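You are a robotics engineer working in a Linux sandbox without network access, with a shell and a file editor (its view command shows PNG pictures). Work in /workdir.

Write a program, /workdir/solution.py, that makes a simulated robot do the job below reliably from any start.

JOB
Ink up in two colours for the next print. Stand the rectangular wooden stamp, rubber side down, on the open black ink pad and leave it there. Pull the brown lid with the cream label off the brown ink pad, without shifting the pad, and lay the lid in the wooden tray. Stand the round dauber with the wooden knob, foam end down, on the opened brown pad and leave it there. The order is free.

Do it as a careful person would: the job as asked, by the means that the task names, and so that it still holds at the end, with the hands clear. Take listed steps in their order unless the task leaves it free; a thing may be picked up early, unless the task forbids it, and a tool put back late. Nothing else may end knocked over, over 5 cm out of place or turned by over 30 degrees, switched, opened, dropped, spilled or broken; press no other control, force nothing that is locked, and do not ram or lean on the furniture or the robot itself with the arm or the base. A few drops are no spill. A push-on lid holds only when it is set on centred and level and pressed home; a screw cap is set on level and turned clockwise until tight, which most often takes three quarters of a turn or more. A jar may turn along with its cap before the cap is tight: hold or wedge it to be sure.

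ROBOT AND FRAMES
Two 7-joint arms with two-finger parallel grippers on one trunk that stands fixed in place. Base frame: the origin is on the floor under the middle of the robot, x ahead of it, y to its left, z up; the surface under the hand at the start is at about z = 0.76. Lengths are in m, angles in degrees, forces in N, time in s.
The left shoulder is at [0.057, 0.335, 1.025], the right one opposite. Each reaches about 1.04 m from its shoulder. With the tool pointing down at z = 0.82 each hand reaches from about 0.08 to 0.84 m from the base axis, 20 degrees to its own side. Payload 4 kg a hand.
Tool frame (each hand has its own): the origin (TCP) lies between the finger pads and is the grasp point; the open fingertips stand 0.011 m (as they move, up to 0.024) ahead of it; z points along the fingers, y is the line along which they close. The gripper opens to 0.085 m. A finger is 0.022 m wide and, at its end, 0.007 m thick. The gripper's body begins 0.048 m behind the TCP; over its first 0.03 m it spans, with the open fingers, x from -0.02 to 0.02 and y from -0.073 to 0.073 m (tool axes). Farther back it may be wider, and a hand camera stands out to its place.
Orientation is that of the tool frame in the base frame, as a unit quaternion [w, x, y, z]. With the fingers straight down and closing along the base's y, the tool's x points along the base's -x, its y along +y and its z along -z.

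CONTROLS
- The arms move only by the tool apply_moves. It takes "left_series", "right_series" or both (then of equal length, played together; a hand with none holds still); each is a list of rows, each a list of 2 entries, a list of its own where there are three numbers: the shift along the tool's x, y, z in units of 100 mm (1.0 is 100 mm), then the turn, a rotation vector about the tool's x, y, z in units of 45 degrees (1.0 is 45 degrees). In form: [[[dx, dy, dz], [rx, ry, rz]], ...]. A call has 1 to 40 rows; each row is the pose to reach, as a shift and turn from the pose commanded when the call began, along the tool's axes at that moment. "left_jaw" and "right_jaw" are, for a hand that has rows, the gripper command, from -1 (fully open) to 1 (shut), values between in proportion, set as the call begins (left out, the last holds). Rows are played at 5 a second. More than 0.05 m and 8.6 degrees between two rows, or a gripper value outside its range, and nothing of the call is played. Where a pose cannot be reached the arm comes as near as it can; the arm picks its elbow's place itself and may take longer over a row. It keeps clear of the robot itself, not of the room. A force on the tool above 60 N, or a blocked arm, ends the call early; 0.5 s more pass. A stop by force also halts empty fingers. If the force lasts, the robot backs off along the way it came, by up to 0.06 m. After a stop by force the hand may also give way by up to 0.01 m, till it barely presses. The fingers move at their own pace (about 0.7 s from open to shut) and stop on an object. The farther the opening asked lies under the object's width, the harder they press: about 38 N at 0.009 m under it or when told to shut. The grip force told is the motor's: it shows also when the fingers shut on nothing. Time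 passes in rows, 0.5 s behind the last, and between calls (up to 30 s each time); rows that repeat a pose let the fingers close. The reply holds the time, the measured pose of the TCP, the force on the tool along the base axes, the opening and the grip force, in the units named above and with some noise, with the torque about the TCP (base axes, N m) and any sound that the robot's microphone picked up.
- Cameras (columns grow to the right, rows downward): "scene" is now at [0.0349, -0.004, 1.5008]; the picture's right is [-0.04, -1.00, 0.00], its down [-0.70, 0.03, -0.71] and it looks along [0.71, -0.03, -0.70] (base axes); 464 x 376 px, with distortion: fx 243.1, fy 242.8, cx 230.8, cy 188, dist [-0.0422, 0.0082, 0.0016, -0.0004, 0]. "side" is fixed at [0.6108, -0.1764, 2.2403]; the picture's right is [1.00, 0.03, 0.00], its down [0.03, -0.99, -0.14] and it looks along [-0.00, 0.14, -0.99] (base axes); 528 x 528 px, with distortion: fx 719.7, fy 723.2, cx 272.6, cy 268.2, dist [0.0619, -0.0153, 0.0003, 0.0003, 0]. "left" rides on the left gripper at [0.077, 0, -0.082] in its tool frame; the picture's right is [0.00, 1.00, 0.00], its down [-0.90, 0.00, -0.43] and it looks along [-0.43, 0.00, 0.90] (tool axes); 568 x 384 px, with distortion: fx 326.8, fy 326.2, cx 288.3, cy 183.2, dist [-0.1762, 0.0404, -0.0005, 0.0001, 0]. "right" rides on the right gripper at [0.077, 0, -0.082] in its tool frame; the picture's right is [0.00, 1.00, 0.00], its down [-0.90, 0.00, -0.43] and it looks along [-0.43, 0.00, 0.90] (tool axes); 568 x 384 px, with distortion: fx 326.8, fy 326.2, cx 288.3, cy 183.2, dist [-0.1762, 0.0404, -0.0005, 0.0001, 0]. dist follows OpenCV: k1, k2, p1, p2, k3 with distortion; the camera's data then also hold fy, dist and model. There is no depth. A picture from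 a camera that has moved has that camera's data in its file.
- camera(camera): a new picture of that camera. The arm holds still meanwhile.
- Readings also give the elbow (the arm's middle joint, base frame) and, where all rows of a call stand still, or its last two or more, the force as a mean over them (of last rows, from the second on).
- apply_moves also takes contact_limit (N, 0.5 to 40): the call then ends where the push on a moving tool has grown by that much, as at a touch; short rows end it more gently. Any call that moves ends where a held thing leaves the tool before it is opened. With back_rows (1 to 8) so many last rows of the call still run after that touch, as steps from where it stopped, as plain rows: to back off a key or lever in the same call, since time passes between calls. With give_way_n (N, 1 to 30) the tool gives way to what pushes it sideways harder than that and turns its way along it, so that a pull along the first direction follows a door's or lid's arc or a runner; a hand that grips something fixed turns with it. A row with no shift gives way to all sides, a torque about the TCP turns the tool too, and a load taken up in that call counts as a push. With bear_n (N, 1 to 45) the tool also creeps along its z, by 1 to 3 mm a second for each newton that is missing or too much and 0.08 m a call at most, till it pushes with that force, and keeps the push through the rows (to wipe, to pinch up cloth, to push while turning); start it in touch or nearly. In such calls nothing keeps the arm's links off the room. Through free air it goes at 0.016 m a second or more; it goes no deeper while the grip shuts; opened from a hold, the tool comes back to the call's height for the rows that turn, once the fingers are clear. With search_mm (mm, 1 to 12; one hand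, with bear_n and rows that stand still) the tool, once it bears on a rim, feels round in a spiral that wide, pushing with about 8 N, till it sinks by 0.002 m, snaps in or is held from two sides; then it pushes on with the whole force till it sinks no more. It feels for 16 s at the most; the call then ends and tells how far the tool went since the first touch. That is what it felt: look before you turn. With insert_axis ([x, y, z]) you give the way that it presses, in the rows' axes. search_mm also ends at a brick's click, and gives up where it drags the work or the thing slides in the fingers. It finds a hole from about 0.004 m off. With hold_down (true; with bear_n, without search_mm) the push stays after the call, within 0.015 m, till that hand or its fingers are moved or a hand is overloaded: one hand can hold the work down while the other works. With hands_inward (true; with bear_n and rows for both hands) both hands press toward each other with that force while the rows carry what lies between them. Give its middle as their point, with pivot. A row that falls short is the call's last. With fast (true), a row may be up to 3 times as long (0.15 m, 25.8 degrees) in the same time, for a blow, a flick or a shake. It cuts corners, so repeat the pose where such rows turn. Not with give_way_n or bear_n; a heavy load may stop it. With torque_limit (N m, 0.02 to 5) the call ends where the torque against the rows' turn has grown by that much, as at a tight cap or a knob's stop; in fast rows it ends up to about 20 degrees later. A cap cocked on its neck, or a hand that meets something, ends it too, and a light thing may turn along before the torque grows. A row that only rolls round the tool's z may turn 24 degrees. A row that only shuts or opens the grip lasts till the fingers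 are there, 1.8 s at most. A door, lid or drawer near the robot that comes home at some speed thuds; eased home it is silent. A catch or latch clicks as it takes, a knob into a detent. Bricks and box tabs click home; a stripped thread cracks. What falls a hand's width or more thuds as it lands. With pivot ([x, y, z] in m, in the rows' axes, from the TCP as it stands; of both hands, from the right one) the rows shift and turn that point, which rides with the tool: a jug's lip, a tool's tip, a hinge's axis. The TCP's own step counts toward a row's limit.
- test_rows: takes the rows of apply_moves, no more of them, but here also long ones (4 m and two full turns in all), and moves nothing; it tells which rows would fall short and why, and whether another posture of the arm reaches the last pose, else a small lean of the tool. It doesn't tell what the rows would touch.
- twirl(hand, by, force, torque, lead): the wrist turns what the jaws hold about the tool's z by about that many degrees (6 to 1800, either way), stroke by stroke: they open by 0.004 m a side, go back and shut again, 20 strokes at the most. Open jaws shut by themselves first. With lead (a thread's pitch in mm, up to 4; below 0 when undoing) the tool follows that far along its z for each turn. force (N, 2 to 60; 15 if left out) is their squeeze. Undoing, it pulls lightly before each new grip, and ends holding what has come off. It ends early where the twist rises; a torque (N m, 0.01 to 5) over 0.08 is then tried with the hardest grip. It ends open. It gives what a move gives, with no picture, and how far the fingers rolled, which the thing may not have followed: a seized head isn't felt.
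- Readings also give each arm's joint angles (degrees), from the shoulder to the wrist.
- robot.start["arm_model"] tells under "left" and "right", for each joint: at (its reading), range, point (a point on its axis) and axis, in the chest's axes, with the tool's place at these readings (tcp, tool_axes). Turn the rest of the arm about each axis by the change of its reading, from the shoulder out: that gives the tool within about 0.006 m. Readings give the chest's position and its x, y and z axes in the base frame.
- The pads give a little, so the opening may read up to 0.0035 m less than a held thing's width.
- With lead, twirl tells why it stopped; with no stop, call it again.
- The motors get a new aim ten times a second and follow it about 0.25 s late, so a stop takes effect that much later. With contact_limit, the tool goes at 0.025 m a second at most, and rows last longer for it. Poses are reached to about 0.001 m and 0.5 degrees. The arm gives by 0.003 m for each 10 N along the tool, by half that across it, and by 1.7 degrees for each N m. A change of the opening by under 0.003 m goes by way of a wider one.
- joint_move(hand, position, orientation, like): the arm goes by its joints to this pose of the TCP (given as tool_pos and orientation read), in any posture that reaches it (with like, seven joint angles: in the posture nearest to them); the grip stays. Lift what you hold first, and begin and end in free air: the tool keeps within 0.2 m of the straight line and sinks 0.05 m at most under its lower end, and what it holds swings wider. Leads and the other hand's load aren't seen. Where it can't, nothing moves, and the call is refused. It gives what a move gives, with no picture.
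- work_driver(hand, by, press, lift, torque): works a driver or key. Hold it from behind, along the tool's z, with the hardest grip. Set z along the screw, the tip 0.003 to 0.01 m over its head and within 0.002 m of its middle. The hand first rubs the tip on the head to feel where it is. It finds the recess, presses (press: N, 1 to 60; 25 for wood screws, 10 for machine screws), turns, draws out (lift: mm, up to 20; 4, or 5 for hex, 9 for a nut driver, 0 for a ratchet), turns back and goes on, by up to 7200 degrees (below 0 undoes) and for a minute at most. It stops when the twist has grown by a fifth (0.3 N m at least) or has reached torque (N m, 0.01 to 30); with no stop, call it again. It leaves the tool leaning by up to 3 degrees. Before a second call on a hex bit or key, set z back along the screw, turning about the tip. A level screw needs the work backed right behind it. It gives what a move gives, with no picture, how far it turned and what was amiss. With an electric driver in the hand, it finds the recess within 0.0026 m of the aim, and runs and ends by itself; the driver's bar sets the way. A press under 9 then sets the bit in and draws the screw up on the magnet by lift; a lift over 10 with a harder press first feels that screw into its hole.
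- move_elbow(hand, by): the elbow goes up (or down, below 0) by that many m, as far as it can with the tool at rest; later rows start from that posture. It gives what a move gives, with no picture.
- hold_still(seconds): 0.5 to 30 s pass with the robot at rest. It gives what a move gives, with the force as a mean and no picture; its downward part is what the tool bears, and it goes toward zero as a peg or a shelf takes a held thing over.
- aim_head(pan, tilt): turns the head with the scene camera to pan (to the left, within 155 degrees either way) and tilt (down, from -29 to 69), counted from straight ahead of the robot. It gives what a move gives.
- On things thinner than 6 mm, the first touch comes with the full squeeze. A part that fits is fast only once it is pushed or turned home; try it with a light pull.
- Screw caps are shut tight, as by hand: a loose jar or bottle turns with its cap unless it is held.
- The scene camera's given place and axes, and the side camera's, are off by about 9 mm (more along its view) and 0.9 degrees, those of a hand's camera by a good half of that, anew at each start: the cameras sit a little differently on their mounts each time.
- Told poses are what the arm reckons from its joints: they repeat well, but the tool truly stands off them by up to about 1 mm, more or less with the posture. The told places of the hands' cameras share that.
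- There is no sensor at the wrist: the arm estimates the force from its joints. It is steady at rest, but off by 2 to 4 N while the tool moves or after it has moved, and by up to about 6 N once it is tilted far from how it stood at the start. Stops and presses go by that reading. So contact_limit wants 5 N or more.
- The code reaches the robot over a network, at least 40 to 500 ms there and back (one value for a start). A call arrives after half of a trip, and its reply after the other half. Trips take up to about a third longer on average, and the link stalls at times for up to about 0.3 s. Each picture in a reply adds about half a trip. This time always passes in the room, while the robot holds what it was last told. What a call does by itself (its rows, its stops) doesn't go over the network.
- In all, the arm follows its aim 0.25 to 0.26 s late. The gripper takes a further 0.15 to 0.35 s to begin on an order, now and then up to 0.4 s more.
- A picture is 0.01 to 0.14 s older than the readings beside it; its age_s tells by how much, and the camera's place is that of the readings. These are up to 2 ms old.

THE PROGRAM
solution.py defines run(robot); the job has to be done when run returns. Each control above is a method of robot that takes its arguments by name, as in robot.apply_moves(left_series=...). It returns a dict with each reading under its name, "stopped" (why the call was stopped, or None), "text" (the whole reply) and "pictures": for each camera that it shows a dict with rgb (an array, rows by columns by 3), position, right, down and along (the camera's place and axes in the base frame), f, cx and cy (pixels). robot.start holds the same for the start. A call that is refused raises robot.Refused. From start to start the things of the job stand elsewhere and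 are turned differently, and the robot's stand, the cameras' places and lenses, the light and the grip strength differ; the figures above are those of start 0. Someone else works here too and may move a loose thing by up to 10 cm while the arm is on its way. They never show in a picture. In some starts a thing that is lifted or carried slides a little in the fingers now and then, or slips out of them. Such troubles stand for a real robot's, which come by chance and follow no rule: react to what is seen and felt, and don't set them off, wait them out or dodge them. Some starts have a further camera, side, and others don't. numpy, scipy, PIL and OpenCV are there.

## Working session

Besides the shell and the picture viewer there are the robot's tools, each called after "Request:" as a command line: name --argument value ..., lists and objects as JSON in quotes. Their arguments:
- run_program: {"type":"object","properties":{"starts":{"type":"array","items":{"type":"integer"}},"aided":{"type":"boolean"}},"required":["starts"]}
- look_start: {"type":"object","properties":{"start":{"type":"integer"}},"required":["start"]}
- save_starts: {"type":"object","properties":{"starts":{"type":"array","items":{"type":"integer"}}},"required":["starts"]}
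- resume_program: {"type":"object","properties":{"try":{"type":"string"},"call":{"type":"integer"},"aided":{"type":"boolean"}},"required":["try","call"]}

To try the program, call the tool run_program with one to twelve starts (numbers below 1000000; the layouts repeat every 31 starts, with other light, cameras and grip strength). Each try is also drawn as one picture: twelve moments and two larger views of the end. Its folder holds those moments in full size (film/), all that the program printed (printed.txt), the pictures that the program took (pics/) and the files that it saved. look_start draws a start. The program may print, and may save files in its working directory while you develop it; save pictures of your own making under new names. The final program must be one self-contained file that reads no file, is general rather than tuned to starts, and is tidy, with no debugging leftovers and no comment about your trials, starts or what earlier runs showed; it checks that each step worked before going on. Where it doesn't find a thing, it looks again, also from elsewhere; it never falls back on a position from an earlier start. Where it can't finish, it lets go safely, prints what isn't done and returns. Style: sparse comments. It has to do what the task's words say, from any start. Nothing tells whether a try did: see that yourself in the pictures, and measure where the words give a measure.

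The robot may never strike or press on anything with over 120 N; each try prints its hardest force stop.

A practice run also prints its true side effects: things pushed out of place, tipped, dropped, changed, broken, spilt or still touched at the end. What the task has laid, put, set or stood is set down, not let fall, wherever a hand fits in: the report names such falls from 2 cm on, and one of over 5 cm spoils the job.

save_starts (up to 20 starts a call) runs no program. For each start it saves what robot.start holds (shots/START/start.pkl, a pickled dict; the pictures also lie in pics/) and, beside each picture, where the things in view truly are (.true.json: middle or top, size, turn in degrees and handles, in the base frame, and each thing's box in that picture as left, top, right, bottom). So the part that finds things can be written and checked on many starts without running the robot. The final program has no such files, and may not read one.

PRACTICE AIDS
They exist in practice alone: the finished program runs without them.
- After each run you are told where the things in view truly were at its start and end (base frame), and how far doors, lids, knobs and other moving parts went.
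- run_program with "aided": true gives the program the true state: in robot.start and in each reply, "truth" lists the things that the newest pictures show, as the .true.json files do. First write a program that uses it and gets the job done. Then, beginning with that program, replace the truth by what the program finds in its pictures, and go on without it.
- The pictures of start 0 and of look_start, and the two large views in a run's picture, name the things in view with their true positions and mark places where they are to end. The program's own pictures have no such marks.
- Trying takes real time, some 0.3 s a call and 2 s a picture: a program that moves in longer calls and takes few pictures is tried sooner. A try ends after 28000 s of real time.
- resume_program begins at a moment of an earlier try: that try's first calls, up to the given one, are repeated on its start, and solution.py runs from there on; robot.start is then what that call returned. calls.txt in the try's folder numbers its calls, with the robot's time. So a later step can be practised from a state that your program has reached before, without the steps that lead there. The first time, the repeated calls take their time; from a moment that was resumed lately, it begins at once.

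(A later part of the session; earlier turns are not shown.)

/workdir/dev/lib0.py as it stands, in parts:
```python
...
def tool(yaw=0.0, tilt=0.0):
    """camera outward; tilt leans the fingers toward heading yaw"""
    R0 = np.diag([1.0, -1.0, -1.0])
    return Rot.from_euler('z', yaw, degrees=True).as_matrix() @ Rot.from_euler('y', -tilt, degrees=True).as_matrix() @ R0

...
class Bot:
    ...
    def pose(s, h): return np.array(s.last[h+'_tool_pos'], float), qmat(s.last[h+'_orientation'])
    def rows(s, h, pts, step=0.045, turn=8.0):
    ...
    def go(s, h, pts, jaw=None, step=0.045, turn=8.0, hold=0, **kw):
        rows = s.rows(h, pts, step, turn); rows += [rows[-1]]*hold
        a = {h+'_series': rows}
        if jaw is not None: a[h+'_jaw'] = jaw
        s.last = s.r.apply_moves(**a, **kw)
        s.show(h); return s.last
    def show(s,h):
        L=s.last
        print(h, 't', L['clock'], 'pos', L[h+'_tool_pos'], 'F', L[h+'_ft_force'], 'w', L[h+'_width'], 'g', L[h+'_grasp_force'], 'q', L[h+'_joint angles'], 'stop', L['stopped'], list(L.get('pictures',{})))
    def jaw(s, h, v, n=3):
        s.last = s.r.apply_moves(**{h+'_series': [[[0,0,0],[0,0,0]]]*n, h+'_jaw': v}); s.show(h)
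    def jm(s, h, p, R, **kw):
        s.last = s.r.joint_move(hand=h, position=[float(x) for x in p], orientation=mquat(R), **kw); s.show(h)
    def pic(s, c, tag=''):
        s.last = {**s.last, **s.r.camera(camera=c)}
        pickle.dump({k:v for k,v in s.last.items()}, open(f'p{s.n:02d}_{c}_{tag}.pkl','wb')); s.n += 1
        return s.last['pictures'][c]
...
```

View /workdir/dev/sheet.png

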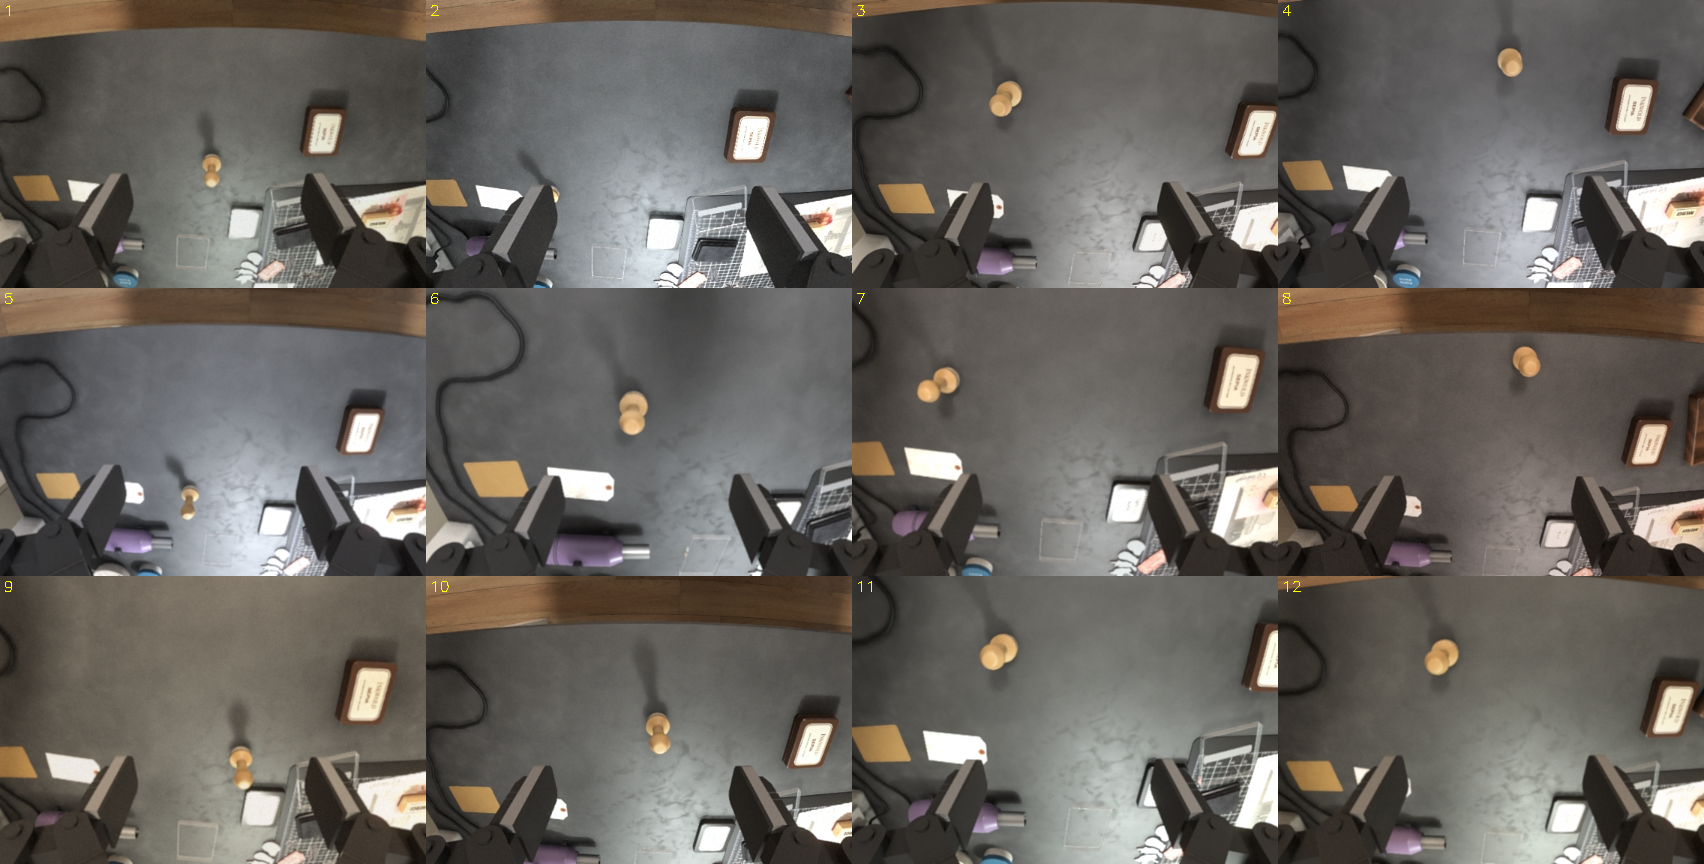

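```bash
cd /workdir; cat > dev/e3.py <<'E'
def jawv(w): return float(np.clip(1-2*w/0.085,-1,1))
CAM=np.array([0.077,0,-0.082]); AL=np.array([-0.43,0,0.903]); DN=np.array([-0.903,0,-0.43])
SH={'left':np.array([0.057,0.335,1.025]),'right':np.array([0.057,-0.335,1.025])}
SG={'left':1,'right':-1}
def reach(h,p,R): return np.linalg.norm(np.array(p)-0.3095*R[:,2]-SH[h])
def radial(h,p): return np.degrees(np.arctan2(p[1]-SH[h][1],p[0]-SH[h][0]))
def view(p,yaw,tilt,d):
    R=tool(yaw,tilt); v=AL-0.12*DN; v/=np.linalg.norm(v)
    return np.array(p)-R@(v*d+CAM),R
def viewr(h,p,yaw,d,t0=25):
    for t in range(t0,66,5):
        q,R=view(p,yaw,t,d)
        if reach(h,q,R)<0.71: break
    return q,R
def wrap(a,m=360): return (a+m/2)%m-m/2
def tip(w): return 0.011+0.057*(np.sqrt(1-((w/2-0.0063)/0.057)**2)-0.772)
def run(robot):
    b = Bot(robot); K={}
    def upd():
        for t in b.last['truth']:
            n=t['name']
            if n=='ink pad lid':
                n='lid' if ('lid' not in K and t['centre'][2]>0.772) or ('lid' in K and np.linalg.norm(np.array(t['centre'])-blid)>0.03) else 'blid'
            if n in ('lid','sepia ink pad','wooden stamp','black ink pad','ink dauber','tray for finished cards'):
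                if n in K and (np.linalg.norm(np.array(K[n]['centre'])-t['centre'])>0.003 or abs(K[n]['tilt']-t['tilt'])>3): print('MOVED',n,t['centre'],t['yaw'],t['tilt'])
                K[n]=t
    blid=np.array([9,9,9.])
    for t in robot.start['truth']:
        if t['name']=='ink pad lid' and t['centre'][2]<0.77: blid=np.array(t['centre'])
    upd()
    def pic(c,tag): b.pic(c,tag); upd()
    def top(n): return np.array(K[n]['centre'][:2]+[K[n]['foot_top_z'][1]])
    def both(a,c):
        L=b.rows('left',[a]); R=b.rows('right',[c]); n=max(len(L),len(R))+1
        b.last=robot.apply_moves(left_series=L+[L[-1]]*(n-len(L)),right_series=R+[R[-1]]*(n-len(R))); b.show('left'); b.show('right')
    home=lambda h,x=0.39,y=0.28,z=1.09:(np.array([x,SG[h]*y,z]),tool(0,25))
    for h in SH: b.jm(h,*home(h),like=[-45,20,-65,110,30,50,-35])
    both(home('left'),home('right')); pic('left','sA'); pic('right','sA')
    both(home('left',0.69),home('right',0.69)); pic('left','sB'); pic('right','sB')
    park=lambda h:(np.array([0.5,SG[h]*0.4,1.0]),tool(0,20))
    both(park('left'),park('right'))
    pic('scene','park')
    for h in SH:
        p=top('lid'); r=radial(h,p)
        for yaw,t,d in ((r+SG[h]*60,25,0.2),(r-SG[h]*45,25,0.2),(r,52,0.17),(0,15,0.17)):
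            b.go(h,[view(p,yaw,t,d)],hold=1); pic(h,'cal')
        b.go(h,[park(h)])
    # stamp
    st=top('wooden stamp'); bl=top('black ink pad')
    ys=wrap(K['wooden stamp']['yaw']+90,180); yb=wrap(K['black ink pad']['yaw']+90,180)
    best=min((t,max(reach(h,st,tool(ys,t)),reach(h,bl+[0,0,0.03],tool(yb,t))),h) for h in SH for t in range(20,66,5) if max(reach(h,st,tool(ys,t)),reach(h,bl+[0,0,0.03],tool(yb,t)))<0.715 or t==65)
    t,_,h=best; print('stamp plan',best)
    b.go(h,[viewr(h,bl,radial(h,bl)/2,0.2)],hold=1); pic(h,'black')
    b.go(h,[viewr(h,st,radial(h,st)/2,0.2)],hold=1); pic(h,'stamp')
    st=top('wooden stamp'); ys=wrap(K['wooden stamp']['yaw']+90,180); R=tool(ys,t)
    low=tip(0.066)*np.cos(np.radians(t))+0.011*np.sin(np.radians(t))
    g=np.array([st[0],st[1],0.763+0.005+low]); g[:2]-=R[:2,2]*0.002
    b.go(h,[(g-R[:,2]*0.03+[0,0,0.025],R)],hold=1); pic(h,'stamppre')
    b.go(h,[(g,R)],step=0.015,hold=1); pic(h,'stampat')
    b.jaw(h,jawv(0.058),3); pic(h,'stampgrip')
    b.go(h,[(g+[0,0,0.035],R)],step=0.015); pic(h,'stamplift')
    bl=top('black ink pad'); R2=tool(yb,t); g2=bl+R2@R.T@(g-[st[0],st[1],0.763])
    b.go(h,[(g2+[0,0,0.02],R2)],step=0.025,hold=1); pic(h,'stampover')
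    b.go(h,[(g2+[0,0,-0.006],R2)],step=0.002,contact_limit=7); print('want',g2)
    b.jaw(h,-1,3); pic(h,'stamprel')
    b.go(h,[(g2-R2[:,2]*0.03+[0,0,0.04],R2)],step=0.02)
    b.go(h,[viewr(h,bl,radial(h,bl)/2,0.2)],hold=1); pic(h,'stampdone')
    b.go(h,[park(h)])
    # lid
    tr=top('tray for finished cards')
    b.go('left',[viewr('left',tr,radial('left',tr),0.3)],hold=1); pic('left','tray')
    b.go('left',[park('left')])
    pad=top('lid'); pad[2]=0.76; H=tool(0,60)
    b.go('right',[(pad+[-0.05,0,0.12],H)],jaw=jawv(0.078),hold=1); pic('right','hold')
    pad=top('lid'); pad[2]=0.76
    b.go('right',[(pad+[-0.033,0,0.03],H)],hold=1,step=0.02); pic('right','holdlow')
    b.go('right',[(pad+[-0.033,0,0.01],H)],step=0.002,contact_limit=6)
    b.go('right',[(b.pose('right')[0]+[0,0,0.003],H)],hold=1)
    b.jaw('right',jawv(0.066),4)
    V=tool(0,0)
    b.go('left',[(pad+[0.018,0,0.16],V)],jaw=jawv(0.078),hold=1); pic('left','lid')
    b.go('left',[(pad+[0.018,0,0.028],V)],hold=1,step=0.02)
    b.jaw('left',1.0,4); pic('left','lidgrip')
    b.go('left',[(pad+[0.018,0,0.058],V)],step=0.003,hold=1); print('pop' in b.last['text']); pic('left','lidup'); pic('right','lidup')
    b.jaw('right',jawv(0.078),3)
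    b.go('right',[(pad+[-0.075,0,0.045],H),(pad+[-0.1,-0.03,0.14],H),park('right')],step=0.03)
    tr=top('tray for finished cards'); yt=wrap(K['tray for finished cards']['yaw']+90-radial('left',tr),180)+radial('left',tr)
    R2=tool(yt,0); g2=np.array([tr[0],tr[1],0.766+0.02])+R2[:,0]*0.018
    b.go('left',[(pad+[0.018,0,0.065],V),(g2+[0,0,0.04],R2)],step=0.025,hold=1); pic('left','lidover')
    b.go('left',[(g2+[0,0,0.012],R2)],step=0.015)
    b.go('left',[(g2+[0,0,-0.008],R2)],step=0.002,contact_limit=7); print('want',g2)
    b.jaw('left',jawv(0.08),3)
    b.go('left',[(g2+[0,0,0.06],R2),viewr('left',tr,radial('left',tr),0.3)],hold=1,jaw=None); pic('left','liddone')
    b.go('left',[park('left')],jaw=-1)
    # dauber
    h='right'; pad=top('sepia ink pad')
    b.go(h,[viewr(h,pad,radial(h,pad),0.2)],hold=1,jaw=-1); pic(h,'open')
    d=top('ink dauber'); r=radial(h,d)
    b.go(h,[viewr(h,d-[0,0,0.03],r,0.24,55)],hold=1); pic(h,'dauberside')
    b.go(h,[viewr(h,d,r,0.17)],hold=1); pic(h,'dauber')
    d=top('ink dauber'); r=radial(h,d)
    for t in range(0,60,5):
        if reach(h,d+[0,0,0.04],tool(r,t))<0.71: break
    R=tool(r,t); g=d-[0,0,0.012]
    b.go(h,[(g-R[:,2]*0.05,R)],hold=1); pic(h,'dauberpre')
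    b.go(h,[(g,R)],hold=1,step=0.015,jaw=jawv(0.05))
    b.jaw(h,1.0,3); pic(h,'daubergrip')
    b.go(h,[(g+[0,0,0.04],R)],step=0.015); pic(h,'dauberlift')
    pad=top('sepia ink pad'); R2=tool(radial(h,pad),t); g2=pad+[0,0,0.058]
    b.go(h,[(g2+[0,0,0.02],R2)],step=0.025,hold=1); pic(h,'dauberover')
    b.go(h,[(g2+[0,0,-0.006],R2)],step=0.002,contact_limit=7); print('want',g2)
    b.jaw(h,jawv(0.06),3)
    b.go(h,[(g2-R2[:,2]*0.05,R2),viewr(h,pad+[0,0,0.04],radial(h,pad),0.2)],hold=1); pic(h,'dauberdone')
    b.go(h,[park(h)]); pic('scene','end')
    print({k:(v['centre'],v['yaw'],v['tilt']) for k,v in K.items()})
E
python3 - <<'E'
s=open('/workdir/dev/lib0.py').read()
s=s.replace("""print(h, 't', L['clock'], 'pos', L[h+'_tool_pos'], 'F', L[h+'_ft_force'], 'w', L[h+'_width'], 'g', L[h+'_grasp_force'], 'q', L[h+'_joint angles'], 'stop', L['stopped'], list(L.get('pictures',{})))""",
"""print(h[0], L['clock'], L[h+'_tool_pos'], 'F', L[h+'_ft_force'], 'w', L[h+'_width'], L[h+'_grasp_force'], 'q', [round(x) for x in L[h+'_joint angles']], L['stopped'] or '', [l for l in L['text'].split('\\n') if 'heard' in l or 'short' in l] or '')""")
s=s.replace("s.n += 1","s.n += 1; print('   pic',s.n-1,tag)")
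open('/workdir/dev/lib0.py','w').write(s)
E
cat dev/lib0.py dev/e3.py > solution.py
```

```text
(no output)
```

Request:
run_program --starts '[1]' --aided true

```text
start 1: the program crashed; ended at 179 s after 93 calls; force stops 0; side effects: sepia pad was pushed out of place; card tray was pushed out of place; dauber is still touched; picture: runs/006_start1/film.png
truly, at the start (base frame, m): wooden stamp middle [0.815, 0.133, 0.776], turned -90.0 degrees; black ink pad middle [0.859, -0.059, 0.771], turned -74.0 degrees; sepia ink pad middle [0.59, -0.05, 0.768], turned 0.0 degrees; tray for finished cards middle [0.594, 0.334, 0.772], turned -46.0 degrees; ink dauber middle [0.656, -0.249, 0.795], turned 145.0 degrees; ink pad lid middle [0.59, -0.05, 0.775], turned 0.0 degrees; pink ledger card middle [0.815, 0.133, 0.763], turned -82.0 degrees; scrap paper sheet middle [0.856, 0.172, 0.763], its own corners [[0.722, 0.319, 0.763], [0.765, -0.004, 0.763], [0.989, 0.026, 0.763], [0.946, 0.349, 0.763]], 100% lying open; square acrylic block middle [0.752, -0.072, 0.77], turned -77.0 degrees; long lettering stamp middle [0.752, -0.072, 0.764], turned 103.0 degrees
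truly, at the end (base frame, m): wooden stamp middle [0.861, -0.06, 0.792], turned -74.0 degrees; black ink pad middle [0.86, -0.06, 0.771], turned -74.0 degrees; sepia ink pad middle [0.578, 0.308, 0.782], turned 54.0 degrees; tray for finished cards middle [0.59, 0.429, 0.772], turned -36.0 degrees; ink dauber middle [0.603, 0.144, 0.853], turned 175.0 degrees; ink pad lid middle [0.576, 0.306, 0.788], turned 54.0 degrees; pink ledger card middle [0.816, 0.132, 0.763], turned -82.0 degrees; scrap paper sheet middle [0.856, 0.172, 0.763], its own corners [[0.722, 0.319, 0.763], [0.765, -0.004, 0.763], [0.989, 0.026, 0.763], [0.946, 0.349, 0.763]], 100% lying open; square acrylic block middle [0.752, -0.072, 0.77], turned -77.0 degrees; long lettering stamp middle [0.752, -0.072, 0.764], turned 103.0 degrees; craft mat middle [0.949, 0.166, 0.761], turned -90.0 degrees; ink pad lid middle [0.814, -0.178, 0.766], turned -4.0 degrees; small monogram stamp middle [0.928, -0.099, 0.764], turned -106.0 degrees; postcard lettering stamp middle [0.971, -0.047, 0.764], turned -165.0 degrees; 11 Janvier 1896 date stamp middle [0.944, 0.384, 0.769], turned -80.0 degrees; Fevrier month stamp middle [0.967, 0.378, 0.769], turned -80.0 degrees
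truly, parts that move: heat tool switch slides from 0 (shut) to 12 (open) mm: 0 at the start, 0 to 0 on the way, 0 at the end
15, 9, -3, 110, -6, 42, 16]  
r 155.2 [0.5434, 0.2664, 0.897] F [-0.4, 1.2, -1.1] w 0.0853 0.0 q [33, 62, -52, 53, -124, -58, 154]  
   pic 31 open
MOVED sepia ink pad [0.578, 0.308, 0.782] 54.0 18
MOVED lid [0.576, 0.306, 0.788] 54.0 18
r 161.9 [0.5412, -0.2662, 0.8828] F [-1.8, 2.9, -1.4] w 0.0853 0.1 q [-40, 77, -86, 145, -40, -87, 76]  
   pic 32 dauberside
MOVED lid [0.814, -0.178, 0.766] -4.0 0
r 164.3 [0.6004, -0.2563, 0.892] F [-1.7, 0.8, -0.6] w 0.0853 0.0 q [-36, 68, -92, 107, -88, -75, 114]  
   pic 33 dauber
MOVED lid [0.576, 0.306, 0.788] 54.0 18
MOVED lid [0.814, -0.178, 0.766] -4.0 0
r 166.7 [0.6564, -0.2489, 0.8678] F [1.5, 1.3, -0.5] w 0.0853 0.1 q [-19, 73, -86, 64, -107, -93, 143]  
   pic 34 dauberpre
MOVED lid [0.576, 0.306, 0.788] 54.0 18
r 169.0 [0.6557, -0.2495, 0.818] F [1.0, 0.3, -0.6] w 0.0504 0.1 q [-20, 77, -84, 68, -104, -90, 141]  
r 171.0 [0.6556, -0.2491, 0.8186] F [1.1, 0.9, -0.8] w 0.0252 42.6 q [-20, 77, -84, 67, -104, -90, 142]  
   pic 35 daubergrip
MOVED lid [0.814, -0.178, 0.766] -4.0 0
MOVED lid [0.576, 0.306, 0.788] 54.0 18
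r 172.9 [0.6558, -0.2491, 0.8579] F [0.5, 1.1, -1.4] w 0.0252 42.6 q [-19, 74, -85, 65, -106, -92, 142]  
   pic 36 dauberlift
MOVED ink dauber [0.656, -0.25, 0.835] 145.0 1
MOVED lid [0.814, -0.178, 0.766] -4.0 0
MOVED lid [0.576, 0.306, 0.788] 54.0 18
r 178.2 [0.6018, 0.1432, 0.876] F [0.0, 0.8, -0.6] w 0.0252 42.8 q [41, 78, -77, 2, -103, -101, 175]  ['right hand out of reach, approached as far as the arm can: row 17 (row 17: joint 4, 7 at its end (1 is at the shoulder); short by 0.019 m and 1.0 degrees)']
   pic 37 dauberover
MOVED ink dauber [0.603, 0.144, 0.853] 175.0 1
MOVED lid [0.814, -0.178, 0.766] -4.0 0
Traceback (most recent call last):
  File "solution.py", line 159, in run
    b.go(h,[(g2+[0,0,-0.006],R2)],step=0.002,contact_limit=7); print('want',g2)
    ~~~~^^^^^^^^^^^^^^^^^^^^^^^^^^^^^^^^^^^^^^^^^^^^^^^^^^^^^
  File "solution.py", line 32, in go
    s.last = s.r.apply_moves(**a, **kw)
             ~~~~~~~~~~~~~~~^^^^^^^^^^^
Refused: the rows must be a list of 1 to 40 entries
```

```bash
cd /workdir; grep -v -E 'MOVED lid' runs/006_start1/printed.txt | cut -c1-190 | head -105
```

```text
l 8.0 [0.3899, 0.2801, 1.09] F [-1.3, -1.4, 0.0] w 0.0853 0.0 q [-29, -16, -30, 115, -9, 55, 2]  
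r 15.9 [0.3898, -0.2802, 1.0901] F [-1.2, 2.4, -0.4] w 0.0853 0.1 q [-29, -16, -30, 115, -9, 55, 3]  
l 17.2 [0.3899, 0.2801, 1.09] F [-1.7, 0.7, 0.0] w 0.0853 0.1 q [-29, -16, -30, 115, -9, 55, 2]  
r 17.2 [0.3899, -0.2801, 1.0901] F [-1.2, 2.3, -0.6] w 0.0853 0.0 q [-29, -16, -30, 115, -9, 55, 3]  
   pic 0 sA
   pic 1 sA
l 20.7 [0.6899, 0.2797, 1.0902] F [-1.6, -0.3, 0.4] w 0.0853 0.0 q [-13, 30, -34, 68, 25, 62, -20]  
r 20.7 [0.6902, -0.2817, 1.09] F [-0.5, 1.7, -0.1] w 0.0853 0.0 q [-13, 30, -34, 68, 25, 62, -21]  
   pic 2 sB
   pic 3 sB
l 23.8 [0.4999, 0.4001, 1.0006] F [-1.1, -1.5, 0.2] w 0.0853 0.1 q [-46, 13, -41, 108, 9, 43, 2]  
r 23.8 [0.4994, -0.3991, 0.9993] F [-1.4, 1.6, -0.5] w 0.0853 0.0 q [-47, 12, -41, 109, 8, 41, 2]  
   pic 4 park
l 28.7 [0.7173, -0.1014, 0.8881] F [0.0, 0.3, 0.0] w 0.0853 0.1 q [41, 78, -15, 2, 36, 88, -62]  ['left hand out of reach, approached as far as the arm can: row 13 (row 13: joint 4 at its en
   pic 5 cal
l 32.3 [0.7791, -0.1154, 0.8708] F [-0.5, -0.2, 1.8] w 0.0853 0.1 q [28, 80, -31, 2, 21, 75, 24]  ['left hand out of reach, approached as far as the arm can: row 10 (row 10: joint 4 at its e
   pic 6 cal
l 35.5 [0.7505, -0.1362, 0.8046] F [-1.0, 1.2, 2.1] w 0.0853 0.0 q [36, 62, 4, 74, 19, -9, -21]  
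   pic 7 cal
l 39.1 [0.7636, -0.1632, 0.8312] F [-0.3, -0.8, 0.8] w 0.0853 0.2 q [39, 82, 6, 4, 5, 70, -30]  ['left hand out of reach, approached as far as the arm can: row 6 (row 6: joint 4 at its end (
   pic 8 cal
l 45.0 [0.5009, 0.3992, 0.9995] F [-1.7, -0.5, 1.8] w 0.0853 0.1 q [-10, 9, 2, 110, -6, 42, 16]  
r 48.2 [0.5416, -0.019, 0.8732] F [-0.6, 2.0, 0.1] w 0.0853 0.0 q [50, 41, 8, 85, 25, 50, -92]  
   pic 9 cal
r 52.5 [0.5735, -0.1057, 0.8735] F [0.8, 1.2, -0.1] w 0.0853 0.1 q [-22, 52, -60, 94, 36, 41, 30]  
   pic 10 cal
r 55.8 [0.523, -0.0864, 0.8116] F [-1.5, 2.2, -0.9] w 0.0853 0.1 q [23, 47, -6, 138, -2, -56, 5]  
   pic 11 cal
r 59.1 [0.5471, -0.0497, 0.8517] F [0.7, 1.0, 0.0] w 0.0853 0.1 q [58, 42, 38, 95, -27, 39, -11]  
   pic 12 cal
r 63.0 [0.5007, -0.3986, 1.0018] F [-0.5, 1.4, -0.1] w 0.0853 0.0 q [26, 10, 45, 110, -18, 44, 27]  
stamp plan (45, np.float64(0.7141685010789115), 'right')
r 67.0 [0.8037, -0.0696, 0.8727] F [-0.9, 1.3, -0.9] w 0.0853 0.1 q [33, 61, 35, 49, -32, 52, 4]  
   pic 13 black
r 69.4 [0.7521, 0.1161, 0.8744] F [-1.2, 0.9, -0.5] w 0.0853 0.2 q [48, 65, 39, 43, -31, 50, -8]  
   pic 14 stamp
r 71.6 [0.7926, 0.1321, 0.8351] F [-2.0, 2.8, -0.1] w 0.0853 0.1 q [57, 77, 57, 42, -30, 40, -37]  
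   pic 15 stamppre
r 74.0 [0.8132, 0.133, 0.7869] F [-2.1, 2.7, 0.0] w 0.0853 0.2 q [53, 83, 57, 34, -30, 40, -40]  
   pic 16 stampat
r 76.4 [0.813, 0.133, 0.7871] F [-1.9, 2.2, -0.1] w 0.0659 33.5 q [53, 83, 57, 34, -30, 40, -40]  
   pic 17 stampgrip
r 78.5 [0.8139, 0.1329, 0.8225] F [-2.0, 2.1, -1.7] w 0.0659 33.5 q [53, 80, 56, 32, -29, 43, -39]  
   pic 18 stamplift
MOVED wooden stamp [0.816, 0.132, 0.812] -90.0 0
r 81.5 [0.8578, -0.0592, 0.8244] F [-2.2, 2.0, -1.7] w 0.0659 33.9 q [24, 61, 11, 65, -27, 10, 18]  
   pic 19 stampover
MOVED wooden stamp [0.86, -0.059, 0.811] -74.0 2
r 85.8 [0.8586, -0.0596, 0.8056] F [-1.9, 2.8, -0.2] w 0.0659 33.7 q [24, 63, 10, 65, -27, 8, 18] stopped in row 14 (right hand): the force on the tool changed by as much as was asked; the c
want [ 0.85764057 -0.05938981  0.80405058]
r 87.8 [0.8584, -0.0595, 0.8053] F [-2.1, 2.6, -1.2] w 0.0848 0.0 q [24, 63, 9, 65, -27, 8, 18]  
   pic 20 stamprel
MOVED wooden stamp [0.861, -0.06, 0.792] -74.0 0
r 89.9 [0.837, -0.0649, 0.8658] F [-1.8, 2.4, -1.5] w 0.0848 0.0 q [25, 55, 11, 70, -26, 11, 17]  
r 91.7 [0.8022, -0.0687, 0.8705] F [-0.7, 0.3, -0.4] w 0.0848 0.1 q [28, 59, 18, 50, -13, 49, -6]  
   pic 21 stampdone
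r 95.3 [0.4995, -0.3988, 1.0001] F [-1.6, 1.3, -0.2] w 0.0848 0.1 q [4, 9, 19, 110, -11, 43, 21]  
l 97.4 [0.525, 0.3353, 0.9763] F [-1.2, 0.0, 0.3] w 0.0853 0.1 q [-1, 11, 0, 114, -1, 30, 2]  
   pic 22 tray
l 99.8 [0.4999, 0.3993, 0.9998] F [-3.0, -1.1, -0.2] w 0.0853 0.0 q [-11, 9, 1, 110, -7, 42, 17]  
r 102.7 [0.7633, -0.1777, 0.8793] F [-2.8, 3.7, -1.0] w 0.078 0.1 q [24, 47, 8, 104, -27, -31, 9]  
   pic 23 hold
r 106.8 [0.5598, -0.0501, 0.7958] F [0.0, 2.0, 6.8] w 0.078 0.5 q [51, 56, 1, 122, -51, -59, 0]  
   pic 24 holdlow
MOVED sepia ink pad [0.578, -0.042, 0.769] -1.0 0
r 108.9 [0.5594, -0.0487, 0.7958] F [-3.3, 2.4, 0.2] w 0.078 0.6 q [51, 56, 1, 122, -51, -59, -1] stopped in row 4 (right hand): the force on the tool changed by as much as was asked; the co
r 110.1 [0.5594, -0.0489, 0.7976] F [-3.3, 3.4, -2.5] w 0.078 0.0 q [51, 55, 1, 122, -52, -57, 2]  
r 111.9 [0.5597, -0.0485, 0.7988] F [-2.2, 3.9, 0.6] w 0.0659 0.4 q [51, 55, 1, 122, -52, -57, 2]  
l 116.0 [0.6089, -0.0492, 0.9195] F [-1.1, 0.3, 1.0] w 0.0784 0.0 q [34, 57, -2, 37, 2, 85, -35]  
   pic 25 lid
l 119.7 [0.6076, -0.05, 0.789] F [-1.0, 1.8, -0.1] w 0.0788 0.1 q [34, 63, -2, 49, 2, 68, -36]  
l 121.7 [0.6073, -0.0495, 0.7894] F [1.5, 1.6, 2.1] w 0.0708 42.5 q [34, 63, -2, 49, 2, 68, -36]  
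   pic 26 lidgrip
MOVED sepia ink pad [0.577, -0.048, 0.768] -5.0 0
l 125.2 [0.6069, -0.05, 0.8115] F [1.9, -0.1, -13.1] w 0.0704 39.4 q [33, 62, -3, 48, 2, 70, -35]  
False
   pic 27 lidup
MOVED sepia ink pad [0.581, -0.049, 0.783] -3.0 17
   pic 28 lidup
r 129.5 [0.5622, -0.0461, 0.8148] F [-2.0, 2.7, -1.5] w 0.0784 0.0 q [51, 53, 1, 122, -51, -58, 1]  
r 135.6 [0.5018, -0.395, 0.9974] F [-1.2, 1.5, -0.7] w 0.0784 0.1 q [-45, 14, -43, 108, -166, -44, 176]  
l 140.0 [0.6057, 0.3467, 0.822] F [-1.4, -0.8, 3.1] w 0.07 38.0 q [2, 45, 7, 83, -6, 53, -37]  
   pic 29 lidover
MOVED sepia ink pad [0.587, 0.33, 0.79] 41.0 22
MOVED tray for finished cards [0.589, 0.429, 0.772] -36.0 0
l 141.8 [0.6095, 0.3484, 0.8133] F [-4.8, 0.1, 28.7] w 0.0692 36.8 q [3, 46, 7, 83, -6, 51, -38]  
l 143.6 [0.6117, 0.3494, 0.8106] F [-0.1, -1.4, 0.6] w 0.0692 35.7 q [2, 46, 7, 83, -6, 50, -37] stopped in row 5 (left hand): the force on the tool changed by as much as was asked; the comm
want [0.60694812 0.34650385 0.786     ]
l 146.3 [0.6113, 0.3502, 0.8101] F [1.0, -0.8, 0.3] w 0.0799 0.1 q [2, 46, 7, 83, -6, 50, -37]  
l 148.8 [0.525, 0.3337, 0.9772] F [-1.0, -0.6, 1.5] w 0.0799 0.1 q [-4, 11, -4, 114, 2, 30, -1]  
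   pic 30 liddone
MOVED sepia ink pad [0.58, 0.311, 0.783] 54.0 19
l 151.1 [0.5002, 0.3999, 0.9988] F [-1.8, -0.3, 0.8] w 0.0853 0.0 q [-15, 9, -3, 110, -6, 42, 16]  
r 155.2 [0.5434, 0.2664, 0.897] F [-0.4, 1.2, -1.1] w 0.0853 0.0 q [33, 62, -52, 53, -124, -58, 154]  
   pic 31 open
MOVED sepia ink pad [0.578, 0.308, 0.782] 54.0 18
r 161.9 [0.5412, -0.2662, 0.8828] F [-1.8, 2.9, -1.4] w 0.0853 0.1 q [-40, 77, -86, 145, -40, -87, 76]  
   pic 32 dauberside
r 164.3 [0.6004, -0.2563, 0.892] F [-1.7, 0.8, -0.6] w 0.0853 0.0 q [-36, 68, -92, 107, -88, -75, 114]  
   pic 33 dauber
r 166.7 [0.6564, -0.2489, 0.8678] F [1.5, 1.3, -0.5] w 0.0853 0.1 q [-19, 73, -86, 64, -107, -93, 143]  
   pic 34 dauberpre
r 169.0 [0.6557, -0.2495, 0.818] F [1.0, 0.3, -0.6] w 0.0504 0.1 q [-20, 77, -84, 68, -104, -90, 141]  
r 171.0 [0.6556, -0.2491, 0.8186] F [1.1, 0.9, -0.8] w 0.0252 42.6 q [-20, 77, -84, 67, -104, -90, 142]  
   pic 35 daubergrip
```

```bash
cd /workdir; python3 - <<'E'
s=open('dev/e3.py').read()
s=s.replace("""n='lid' if ('lid' not in K and t['centre'][2]>0.772) or ('lid' in K and np.linalg.norm(np.array(t['centre'])-blid)>0.03) else 'blid'""","""n='blid' if t['centre'][2]<0.7675 and t['centre'][0]>0.68 and t['centre'][1]<-0.03 else 'lid'""")
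s=s.replace("""for yaw,t,d in ((r+SG[h]*60,25,0.2),(r-SG[h]*45,25,0.2),(r,52,0.17),(0,15,0.17)):
            b.go(h,[view(p,yaw,t,d)],hold=1); pic(h,'cal')""","""for yaw,t,d in ((r,28,0.28),(r+SG[h]*70,20,0.18),(r-SG[h]*60,20,0.18),(r,15,0.16)):
            b.go(h,[view(p,yaw,t,d)],hold=1); pic(h,'cal')""")
s=s.replace("""b.go('right',[(pad+[-0.05,0,0.12],H)],jaw=jawv(0.078),hold=1); pic('right','hold')""","""b.jm('right',pad+[-0.05,0,0.17],H,like=NEU)
    b.go('right',[(pad+[-0.045,0,0.08],H)],jaw=jawv(0.078),hold=1); pic('right','hold')
    print(robot.test_rows(right_series=b.rows('right',[(pad+[-0.033,0,0.03],H),(pad+[0.5,0,0.03],H)],1,200)))
    print(robot.test_rows(right_series=b.rows('right',[(pad+[-0.033,0,0.03],H)],1,200)))""")
s=s.replace("""(pad+[-0.1,-0.03,0.14],H),park('right')],step=0.03)""","""(pad+[-0.075,0,0.17],H)],step=0.03); b.jm('right',*park('right'),like=NEU)""")
s=s.replace("like=[-45,20,-65,110,30,50,-35]","like=NEU").replace("def run(robot)","NEU=[0,35,-15,95,0,20,0]\ndef run(robot)")
open('dev/e3.py','w').write(s)
E
cat dev/lib0.py dev/e3.py > solution.py
```

```text
(no output)
```

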